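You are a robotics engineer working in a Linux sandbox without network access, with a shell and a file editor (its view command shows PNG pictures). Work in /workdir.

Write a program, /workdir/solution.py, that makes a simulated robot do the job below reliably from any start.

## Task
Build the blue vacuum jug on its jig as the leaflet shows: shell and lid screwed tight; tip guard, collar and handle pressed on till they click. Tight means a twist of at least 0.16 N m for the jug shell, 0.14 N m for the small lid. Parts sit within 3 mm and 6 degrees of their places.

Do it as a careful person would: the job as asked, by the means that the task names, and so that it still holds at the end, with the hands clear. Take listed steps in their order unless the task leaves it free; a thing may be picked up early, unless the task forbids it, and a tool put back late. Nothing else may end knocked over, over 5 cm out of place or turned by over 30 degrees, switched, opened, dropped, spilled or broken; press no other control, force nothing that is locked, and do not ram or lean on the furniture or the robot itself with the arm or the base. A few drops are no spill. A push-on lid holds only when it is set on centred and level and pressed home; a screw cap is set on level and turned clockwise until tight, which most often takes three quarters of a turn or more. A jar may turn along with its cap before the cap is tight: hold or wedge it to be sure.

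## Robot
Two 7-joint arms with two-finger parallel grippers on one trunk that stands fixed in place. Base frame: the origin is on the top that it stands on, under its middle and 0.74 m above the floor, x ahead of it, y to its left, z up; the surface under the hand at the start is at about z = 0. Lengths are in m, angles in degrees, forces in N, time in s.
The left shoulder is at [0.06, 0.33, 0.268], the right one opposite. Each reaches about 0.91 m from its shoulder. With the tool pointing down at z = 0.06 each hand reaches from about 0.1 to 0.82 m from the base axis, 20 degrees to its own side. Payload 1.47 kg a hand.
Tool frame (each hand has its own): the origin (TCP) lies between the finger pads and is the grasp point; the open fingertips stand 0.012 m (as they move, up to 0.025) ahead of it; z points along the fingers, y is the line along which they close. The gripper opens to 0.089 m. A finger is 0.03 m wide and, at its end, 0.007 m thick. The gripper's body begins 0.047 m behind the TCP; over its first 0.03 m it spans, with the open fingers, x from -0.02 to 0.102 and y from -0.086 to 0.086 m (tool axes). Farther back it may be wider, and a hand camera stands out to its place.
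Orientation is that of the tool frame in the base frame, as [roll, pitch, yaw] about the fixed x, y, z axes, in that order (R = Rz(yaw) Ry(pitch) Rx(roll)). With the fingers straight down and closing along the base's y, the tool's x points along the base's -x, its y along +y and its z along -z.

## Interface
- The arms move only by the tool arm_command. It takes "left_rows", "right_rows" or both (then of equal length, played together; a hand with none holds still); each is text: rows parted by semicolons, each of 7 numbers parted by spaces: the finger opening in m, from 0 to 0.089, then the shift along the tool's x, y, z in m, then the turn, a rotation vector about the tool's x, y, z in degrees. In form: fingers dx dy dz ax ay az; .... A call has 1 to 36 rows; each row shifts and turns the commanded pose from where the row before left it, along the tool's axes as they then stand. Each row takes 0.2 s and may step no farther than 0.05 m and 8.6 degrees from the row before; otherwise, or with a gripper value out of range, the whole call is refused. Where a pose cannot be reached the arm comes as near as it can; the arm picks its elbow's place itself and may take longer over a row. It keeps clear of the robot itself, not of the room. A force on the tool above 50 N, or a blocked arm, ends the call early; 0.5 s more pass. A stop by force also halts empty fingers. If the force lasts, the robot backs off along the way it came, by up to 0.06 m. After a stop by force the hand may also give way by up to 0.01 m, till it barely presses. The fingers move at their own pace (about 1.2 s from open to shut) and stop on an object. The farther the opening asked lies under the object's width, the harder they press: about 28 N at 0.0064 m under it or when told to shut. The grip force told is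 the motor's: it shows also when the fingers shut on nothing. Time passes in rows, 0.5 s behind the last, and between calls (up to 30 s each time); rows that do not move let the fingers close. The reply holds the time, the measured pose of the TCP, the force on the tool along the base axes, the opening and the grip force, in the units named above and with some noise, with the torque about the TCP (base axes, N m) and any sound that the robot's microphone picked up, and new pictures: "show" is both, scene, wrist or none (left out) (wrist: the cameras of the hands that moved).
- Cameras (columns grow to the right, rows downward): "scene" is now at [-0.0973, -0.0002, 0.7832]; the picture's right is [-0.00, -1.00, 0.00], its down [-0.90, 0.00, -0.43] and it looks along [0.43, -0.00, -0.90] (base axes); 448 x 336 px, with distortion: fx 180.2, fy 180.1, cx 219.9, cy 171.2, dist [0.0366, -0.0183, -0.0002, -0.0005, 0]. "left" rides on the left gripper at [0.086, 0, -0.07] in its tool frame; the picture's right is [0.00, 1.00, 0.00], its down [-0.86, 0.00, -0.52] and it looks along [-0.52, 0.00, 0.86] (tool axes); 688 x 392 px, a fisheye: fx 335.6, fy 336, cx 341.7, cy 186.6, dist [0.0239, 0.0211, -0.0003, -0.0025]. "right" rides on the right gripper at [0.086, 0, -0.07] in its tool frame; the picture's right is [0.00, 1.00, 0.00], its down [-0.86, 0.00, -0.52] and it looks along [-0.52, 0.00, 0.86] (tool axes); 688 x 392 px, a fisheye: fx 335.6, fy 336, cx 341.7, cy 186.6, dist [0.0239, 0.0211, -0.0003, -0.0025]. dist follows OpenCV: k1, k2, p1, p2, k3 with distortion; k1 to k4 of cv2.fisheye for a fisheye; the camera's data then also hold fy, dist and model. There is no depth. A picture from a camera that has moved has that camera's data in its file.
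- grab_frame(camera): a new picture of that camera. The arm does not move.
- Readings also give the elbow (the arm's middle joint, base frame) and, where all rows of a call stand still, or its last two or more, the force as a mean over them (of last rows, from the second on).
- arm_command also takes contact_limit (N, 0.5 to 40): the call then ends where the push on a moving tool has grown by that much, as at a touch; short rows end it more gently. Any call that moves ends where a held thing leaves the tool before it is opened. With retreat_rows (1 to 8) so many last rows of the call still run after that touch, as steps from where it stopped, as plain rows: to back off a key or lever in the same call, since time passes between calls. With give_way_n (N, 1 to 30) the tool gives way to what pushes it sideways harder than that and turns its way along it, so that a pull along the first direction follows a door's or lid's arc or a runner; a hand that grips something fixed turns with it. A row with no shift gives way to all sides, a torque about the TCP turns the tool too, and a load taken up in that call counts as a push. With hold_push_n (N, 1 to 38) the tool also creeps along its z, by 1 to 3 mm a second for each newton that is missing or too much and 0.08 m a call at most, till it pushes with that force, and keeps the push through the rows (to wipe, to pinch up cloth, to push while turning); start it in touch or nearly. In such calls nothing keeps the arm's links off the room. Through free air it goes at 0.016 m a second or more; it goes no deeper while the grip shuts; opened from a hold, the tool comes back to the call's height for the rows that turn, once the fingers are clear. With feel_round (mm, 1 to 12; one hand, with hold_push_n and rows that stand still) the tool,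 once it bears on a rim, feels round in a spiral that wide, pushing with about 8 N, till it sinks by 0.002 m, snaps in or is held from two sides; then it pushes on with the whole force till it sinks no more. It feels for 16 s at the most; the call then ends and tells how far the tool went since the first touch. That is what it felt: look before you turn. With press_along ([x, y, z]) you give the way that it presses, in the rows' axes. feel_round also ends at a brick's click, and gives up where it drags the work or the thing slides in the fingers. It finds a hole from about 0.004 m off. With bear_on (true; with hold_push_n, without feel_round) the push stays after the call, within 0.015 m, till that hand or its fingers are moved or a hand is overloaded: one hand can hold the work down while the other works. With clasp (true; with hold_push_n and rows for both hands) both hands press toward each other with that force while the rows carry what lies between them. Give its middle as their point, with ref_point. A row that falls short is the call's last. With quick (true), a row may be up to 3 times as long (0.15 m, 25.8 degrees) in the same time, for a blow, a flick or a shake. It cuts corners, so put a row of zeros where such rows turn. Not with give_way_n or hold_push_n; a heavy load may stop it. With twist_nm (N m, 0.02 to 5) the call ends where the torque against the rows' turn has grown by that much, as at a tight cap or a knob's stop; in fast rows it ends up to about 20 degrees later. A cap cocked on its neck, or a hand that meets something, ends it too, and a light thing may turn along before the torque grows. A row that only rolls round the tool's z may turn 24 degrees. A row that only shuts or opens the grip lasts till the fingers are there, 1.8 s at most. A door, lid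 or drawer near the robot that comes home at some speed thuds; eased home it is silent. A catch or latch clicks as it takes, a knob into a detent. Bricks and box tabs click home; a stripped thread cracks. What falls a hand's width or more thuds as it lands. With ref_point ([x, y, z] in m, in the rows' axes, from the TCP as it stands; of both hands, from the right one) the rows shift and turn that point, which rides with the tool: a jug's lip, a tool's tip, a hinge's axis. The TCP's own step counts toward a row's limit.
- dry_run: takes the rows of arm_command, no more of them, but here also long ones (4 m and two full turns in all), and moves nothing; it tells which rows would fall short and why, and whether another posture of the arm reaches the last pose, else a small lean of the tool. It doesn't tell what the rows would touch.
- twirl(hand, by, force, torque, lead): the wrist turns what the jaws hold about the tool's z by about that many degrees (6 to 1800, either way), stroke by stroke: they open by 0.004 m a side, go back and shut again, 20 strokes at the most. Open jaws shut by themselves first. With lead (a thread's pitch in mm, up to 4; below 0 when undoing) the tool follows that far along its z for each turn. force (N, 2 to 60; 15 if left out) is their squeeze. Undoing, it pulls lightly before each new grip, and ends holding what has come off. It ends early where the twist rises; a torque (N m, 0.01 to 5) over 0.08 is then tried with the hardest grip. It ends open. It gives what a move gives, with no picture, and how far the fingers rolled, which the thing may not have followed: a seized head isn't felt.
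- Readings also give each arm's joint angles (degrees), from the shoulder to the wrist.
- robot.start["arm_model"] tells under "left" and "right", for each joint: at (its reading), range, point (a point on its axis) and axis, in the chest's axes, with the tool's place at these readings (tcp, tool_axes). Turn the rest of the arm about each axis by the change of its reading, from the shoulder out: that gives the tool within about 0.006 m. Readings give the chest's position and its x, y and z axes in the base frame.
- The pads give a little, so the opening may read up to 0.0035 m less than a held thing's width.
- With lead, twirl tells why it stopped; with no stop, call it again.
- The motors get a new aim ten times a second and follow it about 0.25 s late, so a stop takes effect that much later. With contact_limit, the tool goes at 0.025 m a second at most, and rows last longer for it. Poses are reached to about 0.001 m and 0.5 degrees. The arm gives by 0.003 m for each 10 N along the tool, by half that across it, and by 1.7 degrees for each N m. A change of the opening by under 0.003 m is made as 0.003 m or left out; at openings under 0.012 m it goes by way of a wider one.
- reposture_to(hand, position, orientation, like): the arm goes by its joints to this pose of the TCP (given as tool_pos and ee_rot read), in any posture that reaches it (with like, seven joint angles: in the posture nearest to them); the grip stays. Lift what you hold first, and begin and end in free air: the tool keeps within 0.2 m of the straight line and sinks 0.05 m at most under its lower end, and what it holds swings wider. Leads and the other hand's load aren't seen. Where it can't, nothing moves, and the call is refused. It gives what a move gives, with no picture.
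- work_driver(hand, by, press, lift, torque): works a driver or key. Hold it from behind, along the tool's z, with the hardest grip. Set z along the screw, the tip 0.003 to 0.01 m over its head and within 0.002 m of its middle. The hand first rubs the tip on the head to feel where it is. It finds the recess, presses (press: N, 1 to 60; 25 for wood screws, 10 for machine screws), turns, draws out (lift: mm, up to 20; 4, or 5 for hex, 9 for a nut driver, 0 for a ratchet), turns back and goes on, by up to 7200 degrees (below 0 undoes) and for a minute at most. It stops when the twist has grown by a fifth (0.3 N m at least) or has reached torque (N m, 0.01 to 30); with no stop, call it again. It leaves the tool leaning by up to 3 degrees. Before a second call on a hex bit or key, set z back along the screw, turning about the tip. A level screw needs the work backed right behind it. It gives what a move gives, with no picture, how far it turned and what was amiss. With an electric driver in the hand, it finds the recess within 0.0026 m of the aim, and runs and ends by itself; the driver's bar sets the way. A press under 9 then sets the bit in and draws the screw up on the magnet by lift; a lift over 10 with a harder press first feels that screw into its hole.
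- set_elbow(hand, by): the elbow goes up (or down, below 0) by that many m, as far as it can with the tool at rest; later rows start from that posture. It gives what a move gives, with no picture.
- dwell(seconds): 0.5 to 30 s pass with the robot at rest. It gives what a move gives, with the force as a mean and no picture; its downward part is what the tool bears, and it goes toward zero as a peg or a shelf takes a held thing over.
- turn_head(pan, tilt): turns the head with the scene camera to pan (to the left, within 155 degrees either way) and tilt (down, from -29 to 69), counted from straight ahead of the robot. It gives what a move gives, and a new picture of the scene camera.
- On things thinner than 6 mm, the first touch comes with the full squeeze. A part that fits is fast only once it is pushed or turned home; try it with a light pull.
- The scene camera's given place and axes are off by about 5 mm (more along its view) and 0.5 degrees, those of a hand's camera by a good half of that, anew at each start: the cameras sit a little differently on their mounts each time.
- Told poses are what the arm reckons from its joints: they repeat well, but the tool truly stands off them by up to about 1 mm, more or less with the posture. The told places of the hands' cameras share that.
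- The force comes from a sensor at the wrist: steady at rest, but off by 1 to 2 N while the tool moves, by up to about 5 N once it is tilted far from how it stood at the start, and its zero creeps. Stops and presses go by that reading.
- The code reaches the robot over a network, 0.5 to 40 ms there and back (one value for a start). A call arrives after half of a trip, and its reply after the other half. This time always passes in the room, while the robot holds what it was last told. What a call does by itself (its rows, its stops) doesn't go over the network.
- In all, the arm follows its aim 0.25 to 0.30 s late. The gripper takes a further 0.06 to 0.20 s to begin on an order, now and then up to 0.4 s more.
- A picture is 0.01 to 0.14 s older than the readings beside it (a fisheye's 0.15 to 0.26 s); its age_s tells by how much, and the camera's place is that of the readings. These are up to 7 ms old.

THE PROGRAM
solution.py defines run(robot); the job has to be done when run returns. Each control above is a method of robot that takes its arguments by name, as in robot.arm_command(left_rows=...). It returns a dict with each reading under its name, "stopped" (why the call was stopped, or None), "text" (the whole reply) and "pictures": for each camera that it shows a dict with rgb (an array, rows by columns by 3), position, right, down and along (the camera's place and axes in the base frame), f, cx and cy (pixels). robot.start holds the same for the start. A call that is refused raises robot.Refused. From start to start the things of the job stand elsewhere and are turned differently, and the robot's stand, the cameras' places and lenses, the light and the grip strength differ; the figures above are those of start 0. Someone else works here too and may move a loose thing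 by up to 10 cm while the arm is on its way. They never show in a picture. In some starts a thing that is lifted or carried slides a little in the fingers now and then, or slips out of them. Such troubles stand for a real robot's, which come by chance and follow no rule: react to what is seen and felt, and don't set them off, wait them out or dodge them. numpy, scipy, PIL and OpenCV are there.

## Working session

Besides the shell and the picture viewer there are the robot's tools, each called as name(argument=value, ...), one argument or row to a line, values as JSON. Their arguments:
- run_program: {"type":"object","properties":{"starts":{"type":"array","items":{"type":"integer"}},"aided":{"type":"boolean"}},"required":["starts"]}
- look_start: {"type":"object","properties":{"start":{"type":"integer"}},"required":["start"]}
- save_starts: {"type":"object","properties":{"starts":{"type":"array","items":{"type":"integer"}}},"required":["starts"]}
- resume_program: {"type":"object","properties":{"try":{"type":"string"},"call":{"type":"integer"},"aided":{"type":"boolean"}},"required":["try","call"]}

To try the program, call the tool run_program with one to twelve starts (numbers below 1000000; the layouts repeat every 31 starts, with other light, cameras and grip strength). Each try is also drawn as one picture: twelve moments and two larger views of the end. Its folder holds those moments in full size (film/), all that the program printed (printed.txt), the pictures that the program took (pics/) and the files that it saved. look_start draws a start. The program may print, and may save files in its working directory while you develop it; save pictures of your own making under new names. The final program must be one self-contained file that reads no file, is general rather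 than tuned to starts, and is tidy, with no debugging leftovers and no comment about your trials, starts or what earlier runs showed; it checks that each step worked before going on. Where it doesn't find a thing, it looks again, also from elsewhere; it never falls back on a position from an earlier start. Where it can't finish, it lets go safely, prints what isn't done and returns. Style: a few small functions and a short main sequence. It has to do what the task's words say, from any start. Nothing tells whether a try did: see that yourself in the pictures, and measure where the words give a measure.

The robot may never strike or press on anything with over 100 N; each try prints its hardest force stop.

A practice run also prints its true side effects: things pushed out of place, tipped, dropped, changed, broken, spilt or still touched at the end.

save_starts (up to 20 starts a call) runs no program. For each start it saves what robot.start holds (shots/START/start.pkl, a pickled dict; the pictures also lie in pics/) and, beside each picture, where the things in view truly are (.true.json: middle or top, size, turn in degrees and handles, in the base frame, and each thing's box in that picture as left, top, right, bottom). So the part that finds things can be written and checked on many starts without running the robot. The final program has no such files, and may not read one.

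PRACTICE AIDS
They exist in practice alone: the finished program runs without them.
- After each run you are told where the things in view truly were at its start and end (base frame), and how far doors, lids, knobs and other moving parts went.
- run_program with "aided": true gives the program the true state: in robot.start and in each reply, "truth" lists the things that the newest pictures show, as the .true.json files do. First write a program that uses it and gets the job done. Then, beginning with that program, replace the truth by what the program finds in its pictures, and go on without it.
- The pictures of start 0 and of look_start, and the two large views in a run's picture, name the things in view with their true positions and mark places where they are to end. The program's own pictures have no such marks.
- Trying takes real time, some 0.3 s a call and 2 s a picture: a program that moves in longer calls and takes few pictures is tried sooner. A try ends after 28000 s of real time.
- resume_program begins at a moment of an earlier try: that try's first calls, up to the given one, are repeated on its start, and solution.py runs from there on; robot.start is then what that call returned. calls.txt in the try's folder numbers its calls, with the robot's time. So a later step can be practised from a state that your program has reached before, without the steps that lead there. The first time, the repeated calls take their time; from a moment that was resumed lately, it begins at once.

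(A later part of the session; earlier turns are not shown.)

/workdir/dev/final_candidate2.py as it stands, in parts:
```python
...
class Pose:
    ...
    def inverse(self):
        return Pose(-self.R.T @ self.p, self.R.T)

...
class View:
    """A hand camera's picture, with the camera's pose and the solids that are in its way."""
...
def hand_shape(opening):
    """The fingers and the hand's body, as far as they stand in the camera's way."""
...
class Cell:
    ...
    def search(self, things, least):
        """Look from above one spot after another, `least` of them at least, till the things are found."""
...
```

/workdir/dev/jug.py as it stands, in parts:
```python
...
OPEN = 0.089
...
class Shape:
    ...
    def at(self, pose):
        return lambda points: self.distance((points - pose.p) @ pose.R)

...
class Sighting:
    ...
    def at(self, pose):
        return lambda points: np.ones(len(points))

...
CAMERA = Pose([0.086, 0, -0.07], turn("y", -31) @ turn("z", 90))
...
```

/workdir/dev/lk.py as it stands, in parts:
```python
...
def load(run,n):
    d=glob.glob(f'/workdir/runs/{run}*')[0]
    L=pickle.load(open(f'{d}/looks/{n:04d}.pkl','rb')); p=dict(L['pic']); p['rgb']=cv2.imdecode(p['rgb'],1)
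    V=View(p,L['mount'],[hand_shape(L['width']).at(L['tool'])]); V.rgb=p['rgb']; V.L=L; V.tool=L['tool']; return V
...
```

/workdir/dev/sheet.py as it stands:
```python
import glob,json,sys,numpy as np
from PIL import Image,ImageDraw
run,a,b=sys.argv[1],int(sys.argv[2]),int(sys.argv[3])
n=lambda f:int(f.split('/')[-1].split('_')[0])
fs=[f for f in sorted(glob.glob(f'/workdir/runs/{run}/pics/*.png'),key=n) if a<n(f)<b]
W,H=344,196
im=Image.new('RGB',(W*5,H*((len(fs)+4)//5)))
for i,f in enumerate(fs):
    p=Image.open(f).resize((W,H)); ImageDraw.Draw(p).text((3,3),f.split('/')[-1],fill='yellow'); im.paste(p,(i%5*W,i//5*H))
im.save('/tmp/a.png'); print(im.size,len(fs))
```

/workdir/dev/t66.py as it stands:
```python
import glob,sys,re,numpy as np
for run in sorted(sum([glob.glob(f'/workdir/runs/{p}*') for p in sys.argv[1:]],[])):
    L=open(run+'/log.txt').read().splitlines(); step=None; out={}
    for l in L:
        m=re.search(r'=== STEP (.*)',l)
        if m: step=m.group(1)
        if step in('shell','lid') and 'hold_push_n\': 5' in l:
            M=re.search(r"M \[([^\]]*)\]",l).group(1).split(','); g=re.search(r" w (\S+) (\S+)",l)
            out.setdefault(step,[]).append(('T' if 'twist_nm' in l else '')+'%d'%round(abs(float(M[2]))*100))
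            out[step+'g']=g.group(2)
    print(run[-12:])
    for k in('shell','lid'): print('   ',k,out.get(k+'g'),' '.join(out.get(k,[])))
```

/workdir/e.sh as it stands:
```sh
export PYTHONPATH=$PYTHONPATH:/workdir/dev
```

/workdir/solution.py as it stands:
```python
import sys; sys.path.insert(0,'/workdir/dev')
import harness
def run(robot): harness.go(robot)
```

```bash
cd /workdir && cp dev/final_candidate2.py solution.py; . ./e.sh; python dev/t66.py 091; grep -n "inspect" runs/091_start417/log.txt | cut -c1-200; grep -v "   \. " runs/091_start423/log.txt | awk '/STEP handle/{p=1} p' | cut -c1-230 | head -90
```

```text
091_start417
    shell 16.5 T3 T3 T3 T3 10 10 13 12 13 15 16 18 18 20 21 22 23 24 26 26 28 28 29 29 29 30 30 30 37
    lid 16.4 T2 T5 T0 11 15 18 18 19 20 20 21 22 22 24 23 26 26 26 26 27 27 28 37 47
091_start423
    shell 16.6 T4 1 3 4 2 1 1 5 2 1 5 3 3 5 3 3 5 5 5 3 4 6 5 4 3 7 5 2 3 1 3 2 3 3 3 3 3 2 3 3 2 3 2 4 3 3 3 2 2 3 3 3 2 3 3 3 3 3 3 3 3 1 3 2 2 2 2 3 2 2 3 3 2 3 3 3 3 2 2 3 2 2 2 2 2 1 3 3 3 2 3 2 3 1 2 2 2 2 3 3 3 2 3 3 2 3 2 3 3 4 2 3 3 1 2 2 2 2 2 2 2 2 2 2 1 2 2 2 2 2 3 2 2 2 2 2 2 2 2 1 2 1 2 2 2 2 2 2 1 2 1 2 2 2 2 T2 T1 T2 4 13 9 14 13 15 16 18 19 19 22 21 23 23 25 27 27 28 28 28 28 28 27 40
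    lid None 
253:204  398s inspect base cap True [0.71] [-0.3 -0.2  0.4] t0.2 y-0.0 | err [ 0.1 -0.2  0.5] truth t0 y-152.0
308:251  474s inspect tip guard True [0.96] [-0.7 -0.5 -1.3] t2.7 y-0.1 | err [-0.8  1.  -1.2] truth t0 y-165.0
357:291  555s inspect cushion True [0.95] [ 0.4 -0.5 -1.1] t1.3 y0.2 | err [-0.1 -0.1 -1.2] truth t0 y-116.0
397:323  603s inspect liner True [0.8] [-0.1 -0.5 -0.3] t0.4 y-0.0 | err [ 0.2  0.5 -0.4] truth t0 y-177.0
435:353  657s inspect gasket True [0.94] [0.2 0.9 0.5] t0.4 y-0.0 | err [-0.  -0.8  0.5] truth t0 y1.0
528:436  903s inspect shell True [0.74] [-0.1 -0.3  1.7] t0.7 y0.0 | err [-0.2  1.7  1.9] truth t0 y34.0
573:472  977s inspect trim ring True [0.82] [-1.2  0.5 -1.4] t1.9 y0.0 | err [-1.5  0.1 -1.2] truth t0 y-163.0
625:516 1077s inspect collar True [0.69] [ 0.3 -0.7  0.1] t0.5 y-0.2 | err [-0.6 -0.3  0.1] truth t0 y-90.0
680:563 1172s inspect handle True [0.69] [-0.3 -0.6  0.5] t1.0 y0.7 | err [0.4 0.1 1. ] truth t0 y-90.0
718:593 1226s inspect strainer True [1.0] [ 0.  -1.   0.6] t0.3 y0.0 | err [-1.   1.1  0.6] truth t0 y-24.0
793:660 1449s inspect lid True [0.9] [-0.7 -0.1 -0.9] t1.2 y-0.2 | err [ 0.2 -6.7 -0.9] truth t0 y-91.0
721 1658s === STEP handle
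721 1658s take handle left lean 0 rest 0 0 cost 0.0 [ 53.  25.   0.  90.   0.  65. -37.]
725 1664s close_look handle [0.86, 0.89] [ 415.5 -150.9    0. ] t0.0 y90.4 | err [0.5 0.1 0.5] truth t0 y90.0
730 1669s close_look handle [0.61, 0.93] [ 415.1 -150.9    0. ] t0.0 y90.4 | err [0.1 0.1 0.5] truth t0 y90.0
748 1695s PRINT handle: the left hand did not get there (stopped (left hand): the held thing left the tool; the commanded pose is now the measured one)
782 1749s scan handle at [0.29 0.3  0.02] h0.16 [0.55, 0.54, 0.0, 0.0] [280.3 323.2   7.2] t89.4 y-160.0 | err [-0.6 -0.4 -0.1] truth t90 y-161.0
797 1779s scan handle at [0.3  0.27 0.  ] h0.015 [0.56, 0.56, 0.56, 0.56] [279.9 323.5   7.7] t89.9 y-159.9 | err [-0.9 -0.1 -0.2] truth t90 y-161.0
799 1785s recover handle [279.9 323.5   6.9] t89.9 y-159.9
799 1786s PRINT moving the handle to a free place
799 1786s take handle left lean 65 rest 0 0 cost 9.2 [ 28.  -6.   0. 150. -20.  57. -28.]
803 1791s close_look handle [0.43, 0.75] [279.5 323.6   6.9] t89.9 y-160.1 | err [-1.5 -0.  -1. ] truth t90 y-161.0
807 1796s close_look handle [0.2, 0.51] [278.9 323.7   6.9] t89.9 y-160.1 | err [-2.2  0.1 -1. ] truth t90 y-161.0
820 1817s restage TROUBLE the left hand did not get there (stopped (left hand): the held thing left the tool; the commanded pose is now the measured one) [0.2, 0.51]
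820 1817s PRINT handle: the left hand did not get there (stopped (left hand): the held thing left the tool; the commanded pose is now the measured one)
851 1870s scan handle at [ 0.43 -0.08  0.02] h0.16 [0.47, 0.0, 0.0, 0.0] [425.5  41.2  29. ] t90.9 y-66.2 | err [-0.3  0.7  1.1] truth t90 y117.0
864 1896s scan handle at [ 0.45 -0.01  0.  ] h0.015 [0.5, 0.5, 0.5, 0.5] [425.5  41.   28.3] t90.7 y-46.6 | err [-0.4  0.5  0.6] truth t90 y117.0
866 1902s recover handle [425.5  41.   27.1] t90.7 y-46.6
866 1916s PRINT moving the handle to a free place
866 1916s take handle left lean 85 rest 0 0 cost 0.2 [ 43.  28.   0.  96.  -2.  61. -19.]
870 1933s close_look handle [0.62, 0.66] [424.6  41.9  27.1] t90.7 y-46.4 | err [-1.1  1.4 -0.6] truth t90 y117.0
874 1938s close_look handle [0.26, 0.41] [424.9  42.3  27.1] t90.7 y-46.4 | err [-0.8  1.8 -0.6] truth t90 y117.0
885 1955s refit handle [0.76, 0.76, 0.76] moved [ 0. -0. -0.] [0. 0. 0.] | err [-0.7  2.4  0.2] truth t90 y130.0
888 1961s lower -0.1
891 1964s restage handle True [174.2 -59.1  27.1] t90.7 y-46.6
893 1969s PRINT moving the handle to a free place
893 1969s take handle right lean 45 rest 0 0 cost 7.0 [ -3. -16.   0. 164.  43.  66.  30.]
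897 1975s close_look handle [0.69, 0.88] [178.2 -55.   27.1] t90.7 y-49.5 | err [-0.6  5.  -0.6] truth t90 y117.0
901 1980s close_look handle [0.44, 0.6] [179.7 -57.9  27.1] t90.7 y-49.5 | err [ 0.9  2.1 -0.6] truth t90 y117.0
927 2037s watch_handle [0.84, 0.92, 0.7, 0.81, 0.92, 0.66] [ 416.9 -110.6   62.3] t1.3 y-94.8 | err [-0.5 -0.9  0.8] truth t2 y-91.0
931 2048s lower 12.1
934 2056s lower 11.8
938 2060s lower 11.7
941 2068s lower 11.4
945 2074s lower 11.9
948 2082s lower 11.7
952 2087s lower 12.0
955 2095s lower 11.2
959 2100s lower 11.7
962 2107s lower 11.9
966 2112s lower 11.9
969 2119s lower 12.0
973 2124s lower 11.3
976 2132s lower 11.3
979 2136s lower 11.3
982 2145s lower 11.7
986 2150s lower 12.4
989 2158s lower 11.4
993 2163s lower 12.6
996 2171s lower 13.1
1000 2176s lower 12.9
1003 2184s lower 11.7
1006 2193s lower 11.4
1010 2198s lower 13.0
1013 2207s lower 9.8
1016 2215s lower 6.9
1019 2223s lower -2.6
1022 2226s restage handle True [ 415.2 -109.6    0. ] t0.0 y-89.9
1025 2229s PRINT handle: the right hand did not get there (it fell short)
1041 2260s take handle right lean 0 rest 0 0 cost 0.0 [ 31.  -8.   0. 132.  -0.  56. -59.]
1045 2271s close_look handle [0.16, 0.45] [ 415.2 -109.6    0. ] t0.0 y-89.9 | err [ -7.8 -69.6  37.5] truth t90 y-95.0
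1045 2271s PRINT handle: it is not where it was
1059 2296s scan handle at [ 0.42 -0.11  0.02] h0.16 [0.57, 0.0, 0.0, 0.0] [ 417.4 -104.6   28.7] t90.6 y78.8 | err [ 0.3 -0.3  1.1] truth t90 y-95.0
1072 2321s scan handle at [ 0.42 -0.05  0.  ] h0.015 [0.55, 0.55, 0.55, 0.55] [ 416.9 -104.4   28.5] t90.9 y83.6 | err [-0.  -0.2  0.5] truth t90 y-95.0
1074 2327s recover handle [ 416.9 -104.4   27.5] t90.9 y83.6
1074 2329s PRINT moving the handle to a free place
1074 2329s take handle left lean 65 rest 0 0 cost 7.0 [ 32.   6.   0. 135.  44.  35. -99.]
1078 2335s close_look handle [0.63, 0.72] [ 417.5 -105.2   27.5] t90.9 y83.8 | err [ 0.3 -1.  -0.5] truth t90 y-95.0
1083 2341s close_look handle [0.72, 0.71] [ 417.5 -103.6   27.5] t90.9 y83.8 | err [ 0.3  0.6 -0.5] truth t90 y-95.0
1110 2396s watch_handle [0.82, 0.76, 0.84, 0.89, 0.79, 0.8, nan, 0.79] [ 415.1 -151.3   60.6] t0.9 y88.8 | err [-0.   0.7  1.1] truth t1 y90.0
1114 2407s lower 10.2
1117 2416s lower 10.2
1121 2420s lower 11.6
1124 2428s lower 10.8
1128 2433s lower 11.6
1131 2441s lower 11.6
1135 2446s lower 10.6
1139 2454s lower 10.0
1143 2459s lower 11.2
1146 2467s lower 11.3
1150 2473s lower 10.1
1153 2481s lower 9.9
1157 2486s lower 11.4
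1160 2494s lower 11.2
1164 2499s lower 11.2
1167 2507s lower 11.3
1171 2511s lower 11.2
1174 2519s lower 10.2
1178 2524s lower 11.0
1181 2531s lower 10.5
1185 2536s lower 11.1
```

```bash
cd /workdir && . ./e.sh && cat > dev/t67.py <<'EOF'
from lk import *
import json,glob
from PIL import Image
def view(D,f,mount,bl=()):
    p=json.load(open(f'{D}{f}.json')); p['rgb']=np.array(Image.open(f'{D}{f}.png').convert('RGB'))
    V=View(p,mount,[]); tool=V.told@CAMERA.inverse(); V.blinds=[hand_shape(OPEN).at(tool),*bl]; V.rgb=p['rgb']; V.tool=tool; return V
for run,jy in (('090_start423',.11),('090_start417',.11),('090_start422',-.09)):
    D=f'/workdir/runs/{run}/pics/'
    n=lambda f:int(f.split('_')[0])
    fs=sorted([f.split('/')[-1][:-4] for f in glob.glob(D+'*.png')],key=n)
    print(run,fs[-20:])
EOF
python dev/t67.py; python dev/sheet.py 090_start417 500 760
```

```text
090_start423 ['516_left', '521_left', '524_left', '533_left', '553_left', '561_left', '565_left', '568_left', '584_left', '604_left', '611_right', '615_right', '618_right', '628_right', '635_right', '642_right', '646_right', '649_right', '662_right', '708_right']
090_start417 ['539_right', '543_right', '546_right', '555_right', '577_right', '584_left', '590_left', '594_left', '609_left', '626_left', '636_right', '641_right', '645_right', '654_right', '661_right', '670_left', '674_left', '677_left', '686_left', '738_left']
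090_start422 ['462_right', '466_right', '470_right', '478_right', '494_right', '502_right', '507_right', '511_right', '531_right', '551_right', '558_left', '562_left', '565_left', '575_left', '582_left', '590_left', '594_left', '597_left', '609_left', '655_left']
(1720, 980) 24
```

View /tmp/a.png

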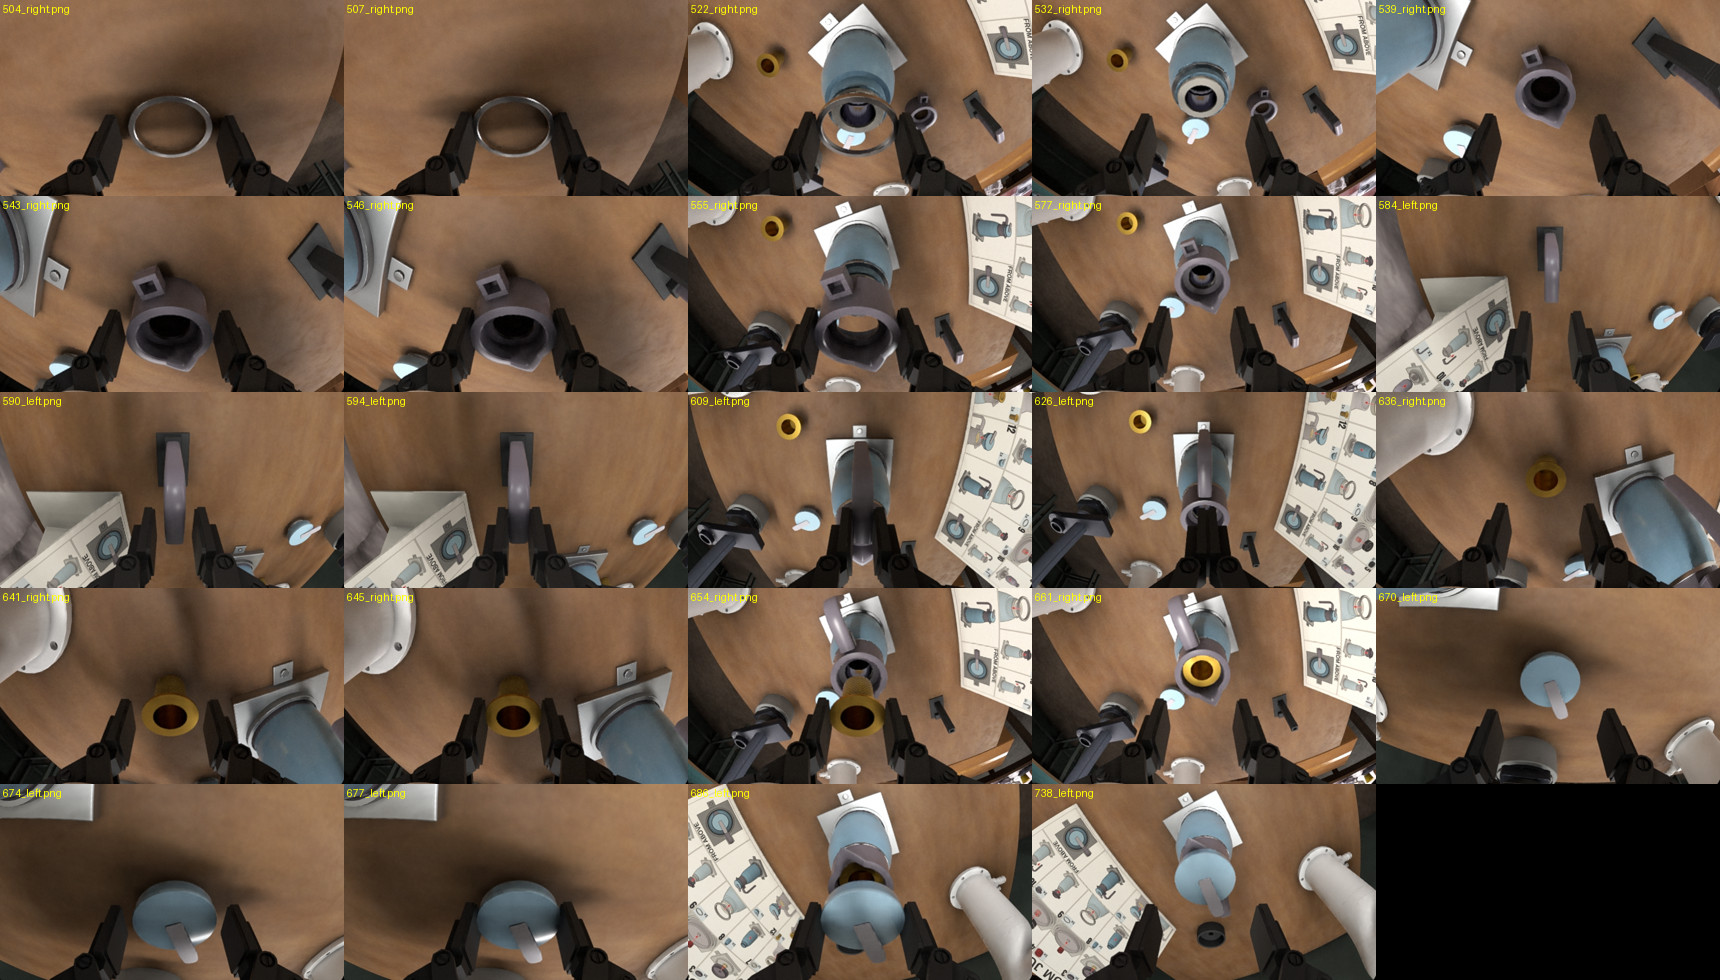

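```bash
cd /workdir && cat > dev/t68.py <<'EOF'
import glob,sys,re,numpy as np
wrap=lambda a:(a+180)%360-180
for run in sorted(sum([glob.glob(f'/workdir/runs/{p}*') for p in sys.argv[1:]],[])):
    L=open(run+'/log.txt').read().splitlines(); step=None; prev=None; tot={}; sl={}; tw={}; end=''
    for l in L:
        m=re.search(r'=== STEP (.*)',l)
        if m: step=m.group(1)
        if 'inspect lid' in l: end=l.split('True')[-1][-90:]
        m=re.search(r"\] \[([^\]]*)\] q7 \S+ F \[[^\]]*\] M \[([^\]]*)\]",l)
        if not m: continue
        yaw=float(m.group(1).split(',')[2]); M=float(m.group(2).split(',')[2])
        if step in('shell','lid') and "hold_push_n': 5" in l:
            tot[step]=tot.get(step,0)+((prev[0]-yaw+20)%360-20)
            if 'twist_nm' in l: sl.setdefault(step,[]).append(round(prev[1]*100))
            else: tw.setdefault(step,[]).append((round(tot[step]),round(M*100)))
        prev=yaw,M
    print(run[-8:],'shell',round(tot.get('shell',0),1),sl.get('shell'),tw.get('shell',[0])[-1],'| lid',round(tot.get('lid',0),1),sl.get('lid'),tw.get('lid',[0])[-1],[a for a,m in tw.get('lid',[]) if abs(m)>=20][:1],end[-16:])
EOF
. ./e.sh; python dev/t68.py 085 086 087 091
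```

```text
start356 shell 545.1 [2, 1, 1, 1] (545, 60) | lid 361.6 [0, -1] (362, 39) [349]  truth t0 y-91.0
start357 shell 544.4 [-1, 0, -2, -2] (544, 43) | lid 362.1 [5, 3] (362, 48) [346]  truth t0 y-91.0
start358 shell 544.0 [1, 0, -1, -1] (544, 38) | lid 361.6 [0, 0, 1] (362, 47) [350]  truth t0 y-91.0
start359 shell 545.0 [0, -1, 1, 0] (545, 38) | lid 362.6 [1, 1] (363, 47) [350]  truth t0 y-91.0
start360 shell 561.8 [-1, 0, 0, -1] (562, 40) | lid 360.6 [-1, -1, -1] (361, 56) [350]  truth t0 y-90.0
start361 shell 546.1 [0, 0, 0, -1] (546, 38) | lid 362.0 [0, -2] (362, 42) [351]  truth t0 y-91.0
start362 shell 558.6 [-2, -1, -1, 0] (559, 41) | lid 364.3 [0, 0, 0] (364, 44) [352]  truth t0 y-93.0
start363 shell 548.6 [-2, 0, 1, 0] (549, 43) | lid 362.5 [2, 3, 4] (363, 46) [345]  truth t0 y-91.0
start364 shell 557.6 [5, 5, 4, 5] (558, 42) | lid 362.4 [6, 6, 6] (362, 42) [345]  truth t0 y-92.0
start365 shell 544.0 [2, 1, 1, 2] (544, 66) | lid 363.6 [1, 1, 1] (364, 46) [350]  truth t0 y-91.0
start366 shell 544.4 [3, 2, 3, 1] (544, 42) | lid 361.4 [1, 1, 2] (361, 38) [349]  truth t0 y-89.0
start367 shell 548.8 [1, 0, 0, 0] (549, 40) | lid 362.7 [-2, -2] (363, 39) [355]  truth t0 y-90.0
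start368 shell 546.3 [0, 1, -1, 2] (546, 41) | lid 362.1 [0, -1, 0] (362, 43) [352]  truth t0 y-90.0
start369 shell 557.9 [1, 1, 1, 0] (558, 37) | lid 361.5 [0, 0] (361, 38) [350]  truth t0 y-91.0
start370 shell 547.3 [-5, -2, -2, -2] (547, 39) | lid 362.3 [-2, -3, -2] (362, 37) [355]  truth t0 y-90.0
start371 shell 545.7 [3, 1, 0, 0] (546, 40) | lid 0 None 0 [] 
start372 shell 555.7 [-1, -1, 0, 0] (556, 41) | lid 360.6 [0, 1, 1] (361, 40) [348]  truth t0 y-90.0
start373 shell 548.2 [0, -2, -1, -1] (548, 54) | lid 362.5 [1, 1, -1] (362, 49) [351]  truth t0 y-91.0
start374 shell 547.4 [2, 0, 0, 0] (547, 41) | lid 362.3 [0, -1, -1] (362, 39) [352]  truth t0 y-90.0
start375 shell 630.0 [-1, 0, 0, 0] (630, 41) | lid 0 None 0 [] 
start376 shell 547.1 [2, 2, 2, 3] (547, 40) | lid 363.0 [-1, -3, -3] (363, 39) [352]  truth t0 y-92.0
start377 shell 543.7 [-1, -1, -2, -2] (544, 37) | lid 360.6 [-1, -1, -1] (361, 74) [351]  truth t0 y-89.0
start378 shell 545.9 [2, 0, 1, 1] (546, 45) | lid 361.9 [2, 2] (362, 39) [350]  truth t0 y-90.0
start379 shell 546.0 [-5, -5, -4, -4] (546, 38) | lid 362.3 [-1, 2, -1] (362, 38) [352]  truth t0 y-90.0
start380 shell 547.8 [-1, -2, -1, -3] (548, 37) | lid 362.1 [-1, -1] (362, 39) [352]  truth t0 y-91.0
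start381 shell 556.0 [-1, -1, -1, 0] (556, 48) | lid 360.7 [-2, -1, -2] (361, 46) [351]  truth t0 y-90.0
start382 shell 554.2 [0, 0, -1, 0] (554, 36) | lid 362.3 [1, 1] (362, 37) [352]  truth t0 y-90.0
start383 shell 545.0 [3, 1, 0, 1] (545, 61) | lid 361.8 [0, 0, 0] (362, 39) [351]  truth t0 y-90.0
start384 shell 547.9 [1, 1, 0, 0] (548, 37) | lid 360.9 [1, 0, 0] (361, 40) [350]  truth t0 y-91.0
start385 shell 557.1 [1, 1, 2, 2] (557, 46) | lid 362.2 [3, 3, 3] (362, 43) [348]  truth t0 y-90.0
start386 shell 551.0 [-1, -2, -1, -1] (551, 46) | lid 360.3 [-1, -1, -1] (360, 52) [350]  truth t0 y-90.0
start387 shell 547.6 [-1, -1, -1, 0] (548, 44) | lid 362.1 [-1, -2] (362, 42) [351]  truth t0 y-92.0
start388 shell 544.2 [0, 0, 0, 1] (544, 57) | lid 0 None 0 [] 
start389 shell 547.1 [1, 0, 1, 1] (547, 42) | lid 362.3 [-1, -1] (362, 37) [351]  truth t0 y-92.0
start390 shell 549.2 [0, -2, 1, 1] (549, 37) | lid 362.3 [0, -1, -1] (362, 36) [353]  truth t0 y-89.0
start391 shell 556.8 [0, 1, 1, 1] (557, 37) | lid 360.9 [0, 0, 1] (361, 45) [349]  truth t0 y-89.0
start417 shell 545.3 [-1, 0, 0, -1] (545, 37) | lid 362.5 [2, 3, 2] (362, 47) [348]  truth t0 y-91.0
start423 shell 586.7 [1, -1, -1, -2] (587, 40) | lid 0 None 0 [] 
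```

```bash
cd /workdir && cat > dev/t69.py <<'EOF'
from lk import *
import glob,sys,pickle
for run in sorted(sum([glob.glob(f'/workdir/runs/{p}*') for p in sys.argv[1:]],[])):
    seq=[]
    for f in sorted(glob.glob(run+'/looks/*.pkl')):
        d=pickle.load(open(f,'rb'))
        if 'shell' in d['built'] or (d['by']=='line_up' and d['load'] and d['load'][0]=='shell'):
            t=d['truth']; g=lambda n:(round(t[n]['yaw']) if n in t else None)
            x=(g('small base cap'),g('jug shell'),g('spout collar') if 'collar' in d['built'] else None)
            if x[1] is None: continue
            x=(None if x[0] is None else x[0]%60,)+x[1:]
            if not seq or seq[-1][1]!=x: seq.append((len(d['built']),x))
    print(run[-8:],' '.join(f"{n}:{a if a is not None else '-'}/{b}/{c if c is not None else '-'}" for n,(a,b,c) in seq))
EOF
. ./e.sh; python dev/t69.py 084 085 086 087 091 | cut -c1-260
```

```text
start344 5:30/88/- 6:25/-96/- 6:26/-96/- 8:26/-96/-89 11:25/-97/-90
start345 5:30/-52/- 6:25/127/- 6:25/128/- 8:25/128/-91 11:25/123/-96
start346 5:30/-53/- 6:26/123/- 8:26/123/-91 9:27/123/-90
start347 5:30/-61/- 6:25/113/- 6:25/114/- 8:26/114/-90 11:26/115/-89
start348 5:30/-21/- 6:26/154/- 8:26/154/-89
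start349 5:30/163/- 6:25/-22/- 6:25/-21/- 8:26/-21/-89 9:26/-21/-88 11:25/-22/-89
start350 5:30/153/- 6:26/-32/- 8:26/-32/-91 11:25/-33/-92
start351 5:30/-23/- 6:26/152/- 8:26/152/-90 9:26/153/-90 11:25/151/-91
start352 5:30/24/- 6:26/-160/- 8:26/-160/-88 11:26/-161/-89
start353 5:30/-114/- 6:26/61/- 6:26/62/- 8:26/62/-91 9:27/62/-90 11:25/61/-92
start354 5:30/43/- 6:25/-141/- 8:25/-141/-91 11:25/-141/-92
start355 5:30/-22/- 6:26/154/- 8:26/154/-91 11:25/154/-91
start356 5:30/99/- 6:26/-85/- 8:26/-85/-90 11:25/-85/-91
start357 5:30/52/- 6:26/-132/- 8:26/-132/-91 11:25/-132/-91
start358 5:30/39/- 6:25/-145/- 6:26/-145/- 8:26/-145/-91 9:27/-144/-90 11:26/-145/-91
start359 5:30/55/- 6:26/-129/- 8:26/-129/-95 9:26/-130/-96 11:26/-129/-96
start360 5:30/-58/- 6:25/97/- 6:26/97/- 8:26/97/-89 9:25/97/-89
start361 5:30/48/- 6:25/-138/- 6:26/-138/- 8:26/-138/-91 11:25/-138/-91
start362 5:30/125/- 6:26/-59/- 8:26/-59/-89 11:25/-60/-90
start363 5:30/-139/- 6:26/37/- 8:26/37/-91 11:25/36/-92
start364 5:30/34/- 6:25/-151/- 8:25/-151/-91 9:26/-151/-91 11:25/-151/-91
start365 5:30/-76/- 6:26/100/- 8:26/100/-89 11:25/99/-89
start366 5:30/-102/- 6:26/74/- 8:26/74/-89 9:26/73/-89
start367 5:30/-85/- 6:25/91/- 6:26/91/- 8:26/91/-90 9:25/91/-90 11:25/90/-90
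start368 5:30/-63/- 5:30/-67/- 6:25/108/- 6:26/108/- 8:26/108/-90 11:25/107/-91
start369 5:30/-19/- 6:26/147/- 8:26/147/-89 9:25/147/-89
start370 5:30/-75/- 6:25/99/- 8:25/99/-89
start371 5:30/82/- 6:26/-105/- 6:25/-105/- 8:25/-105/-90
start372 5:30/-152/- 6:26/23/- 8:26/24/-90 11:25/23/-90
start373 5:30/86/- 6:25/-99/- 6:26/-99/- 8:26/-99/-88 11:25/-100/-89
start374 5:30/110/- 6:25/-72/- 8:26/-72/-90 11:25/-73/-90
start375 5:30/69/- 6:25/161/- 8:26/161/-88 9:25/161/-88
start376 5:30/-48/- 6:26/127/- 8:26/127/-90 11:25/126/-91
start377 5:30/-53/- 6:25/122/- 6:26/122/- 8:26/122/-90 11:26/123/-90
start378 5:30/-59/- 6:25/115/- 6:25/116/- 8:26/116/-89 9:25/116/-89 11:25/115/-90
start379 5:30/-23/- 6:25/152/- 6:26/153/- 8:26/153/-89 11:25/152/-89
start380 5:30/-167/- 6:25/9/- 8:26/9/-89 11:25/9/-89
start381 5:30/150/- 6:26/-34/- 8:26/-34/-90
start382 5:29/128/- 6:25/-65/- 8:25/-65/-91 9:26/-65/-90 11:25/-65/-91
start383 5:30/23/- 6:26/-161/- 8:26/-161/-89 11:25/-162/-90
start384 5:30/-86/- 6:25/90/- 6:26/90/- 8:26/90/-91 9:26/91/-90 11:25/90/-91
start385 5:30/44/- 6:25/-149/- 8:26/-149/-91 11:25/-149/-92
start386 5:30/39/- 6:26/-145/- 6:26/-144/- 8:26/-144/-90 9:26/-145/-90
start387 5:30/96/- 6:25/-89/- 6:26/-89/- 8:26/-89/-91 11:25/-89/-91
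start388 5:30/39/- 6:26/-146/- 8:26/-146/-90
start389 5:30/39/- 6:25/-145/- 8:26/-145/-91 11:25/-145/-91
start390 5:30/-57/- 6:25/119/- 8:26/119/-90 9:25/119/-90 11:26/120/-89
start391 5:30/-119/- 6:25/56/- 6:26/57/- 8:26/57/-90 9:25/56/-90 11:26/57/-90
start417 5:30/-141/- 6:25/34/- 6:26/35/- 8:26/35/-90 11:25/34/-91
start423 5:30/48/- 6:25/-178/- 6:26/-178/- 8:26/-178/-90
```

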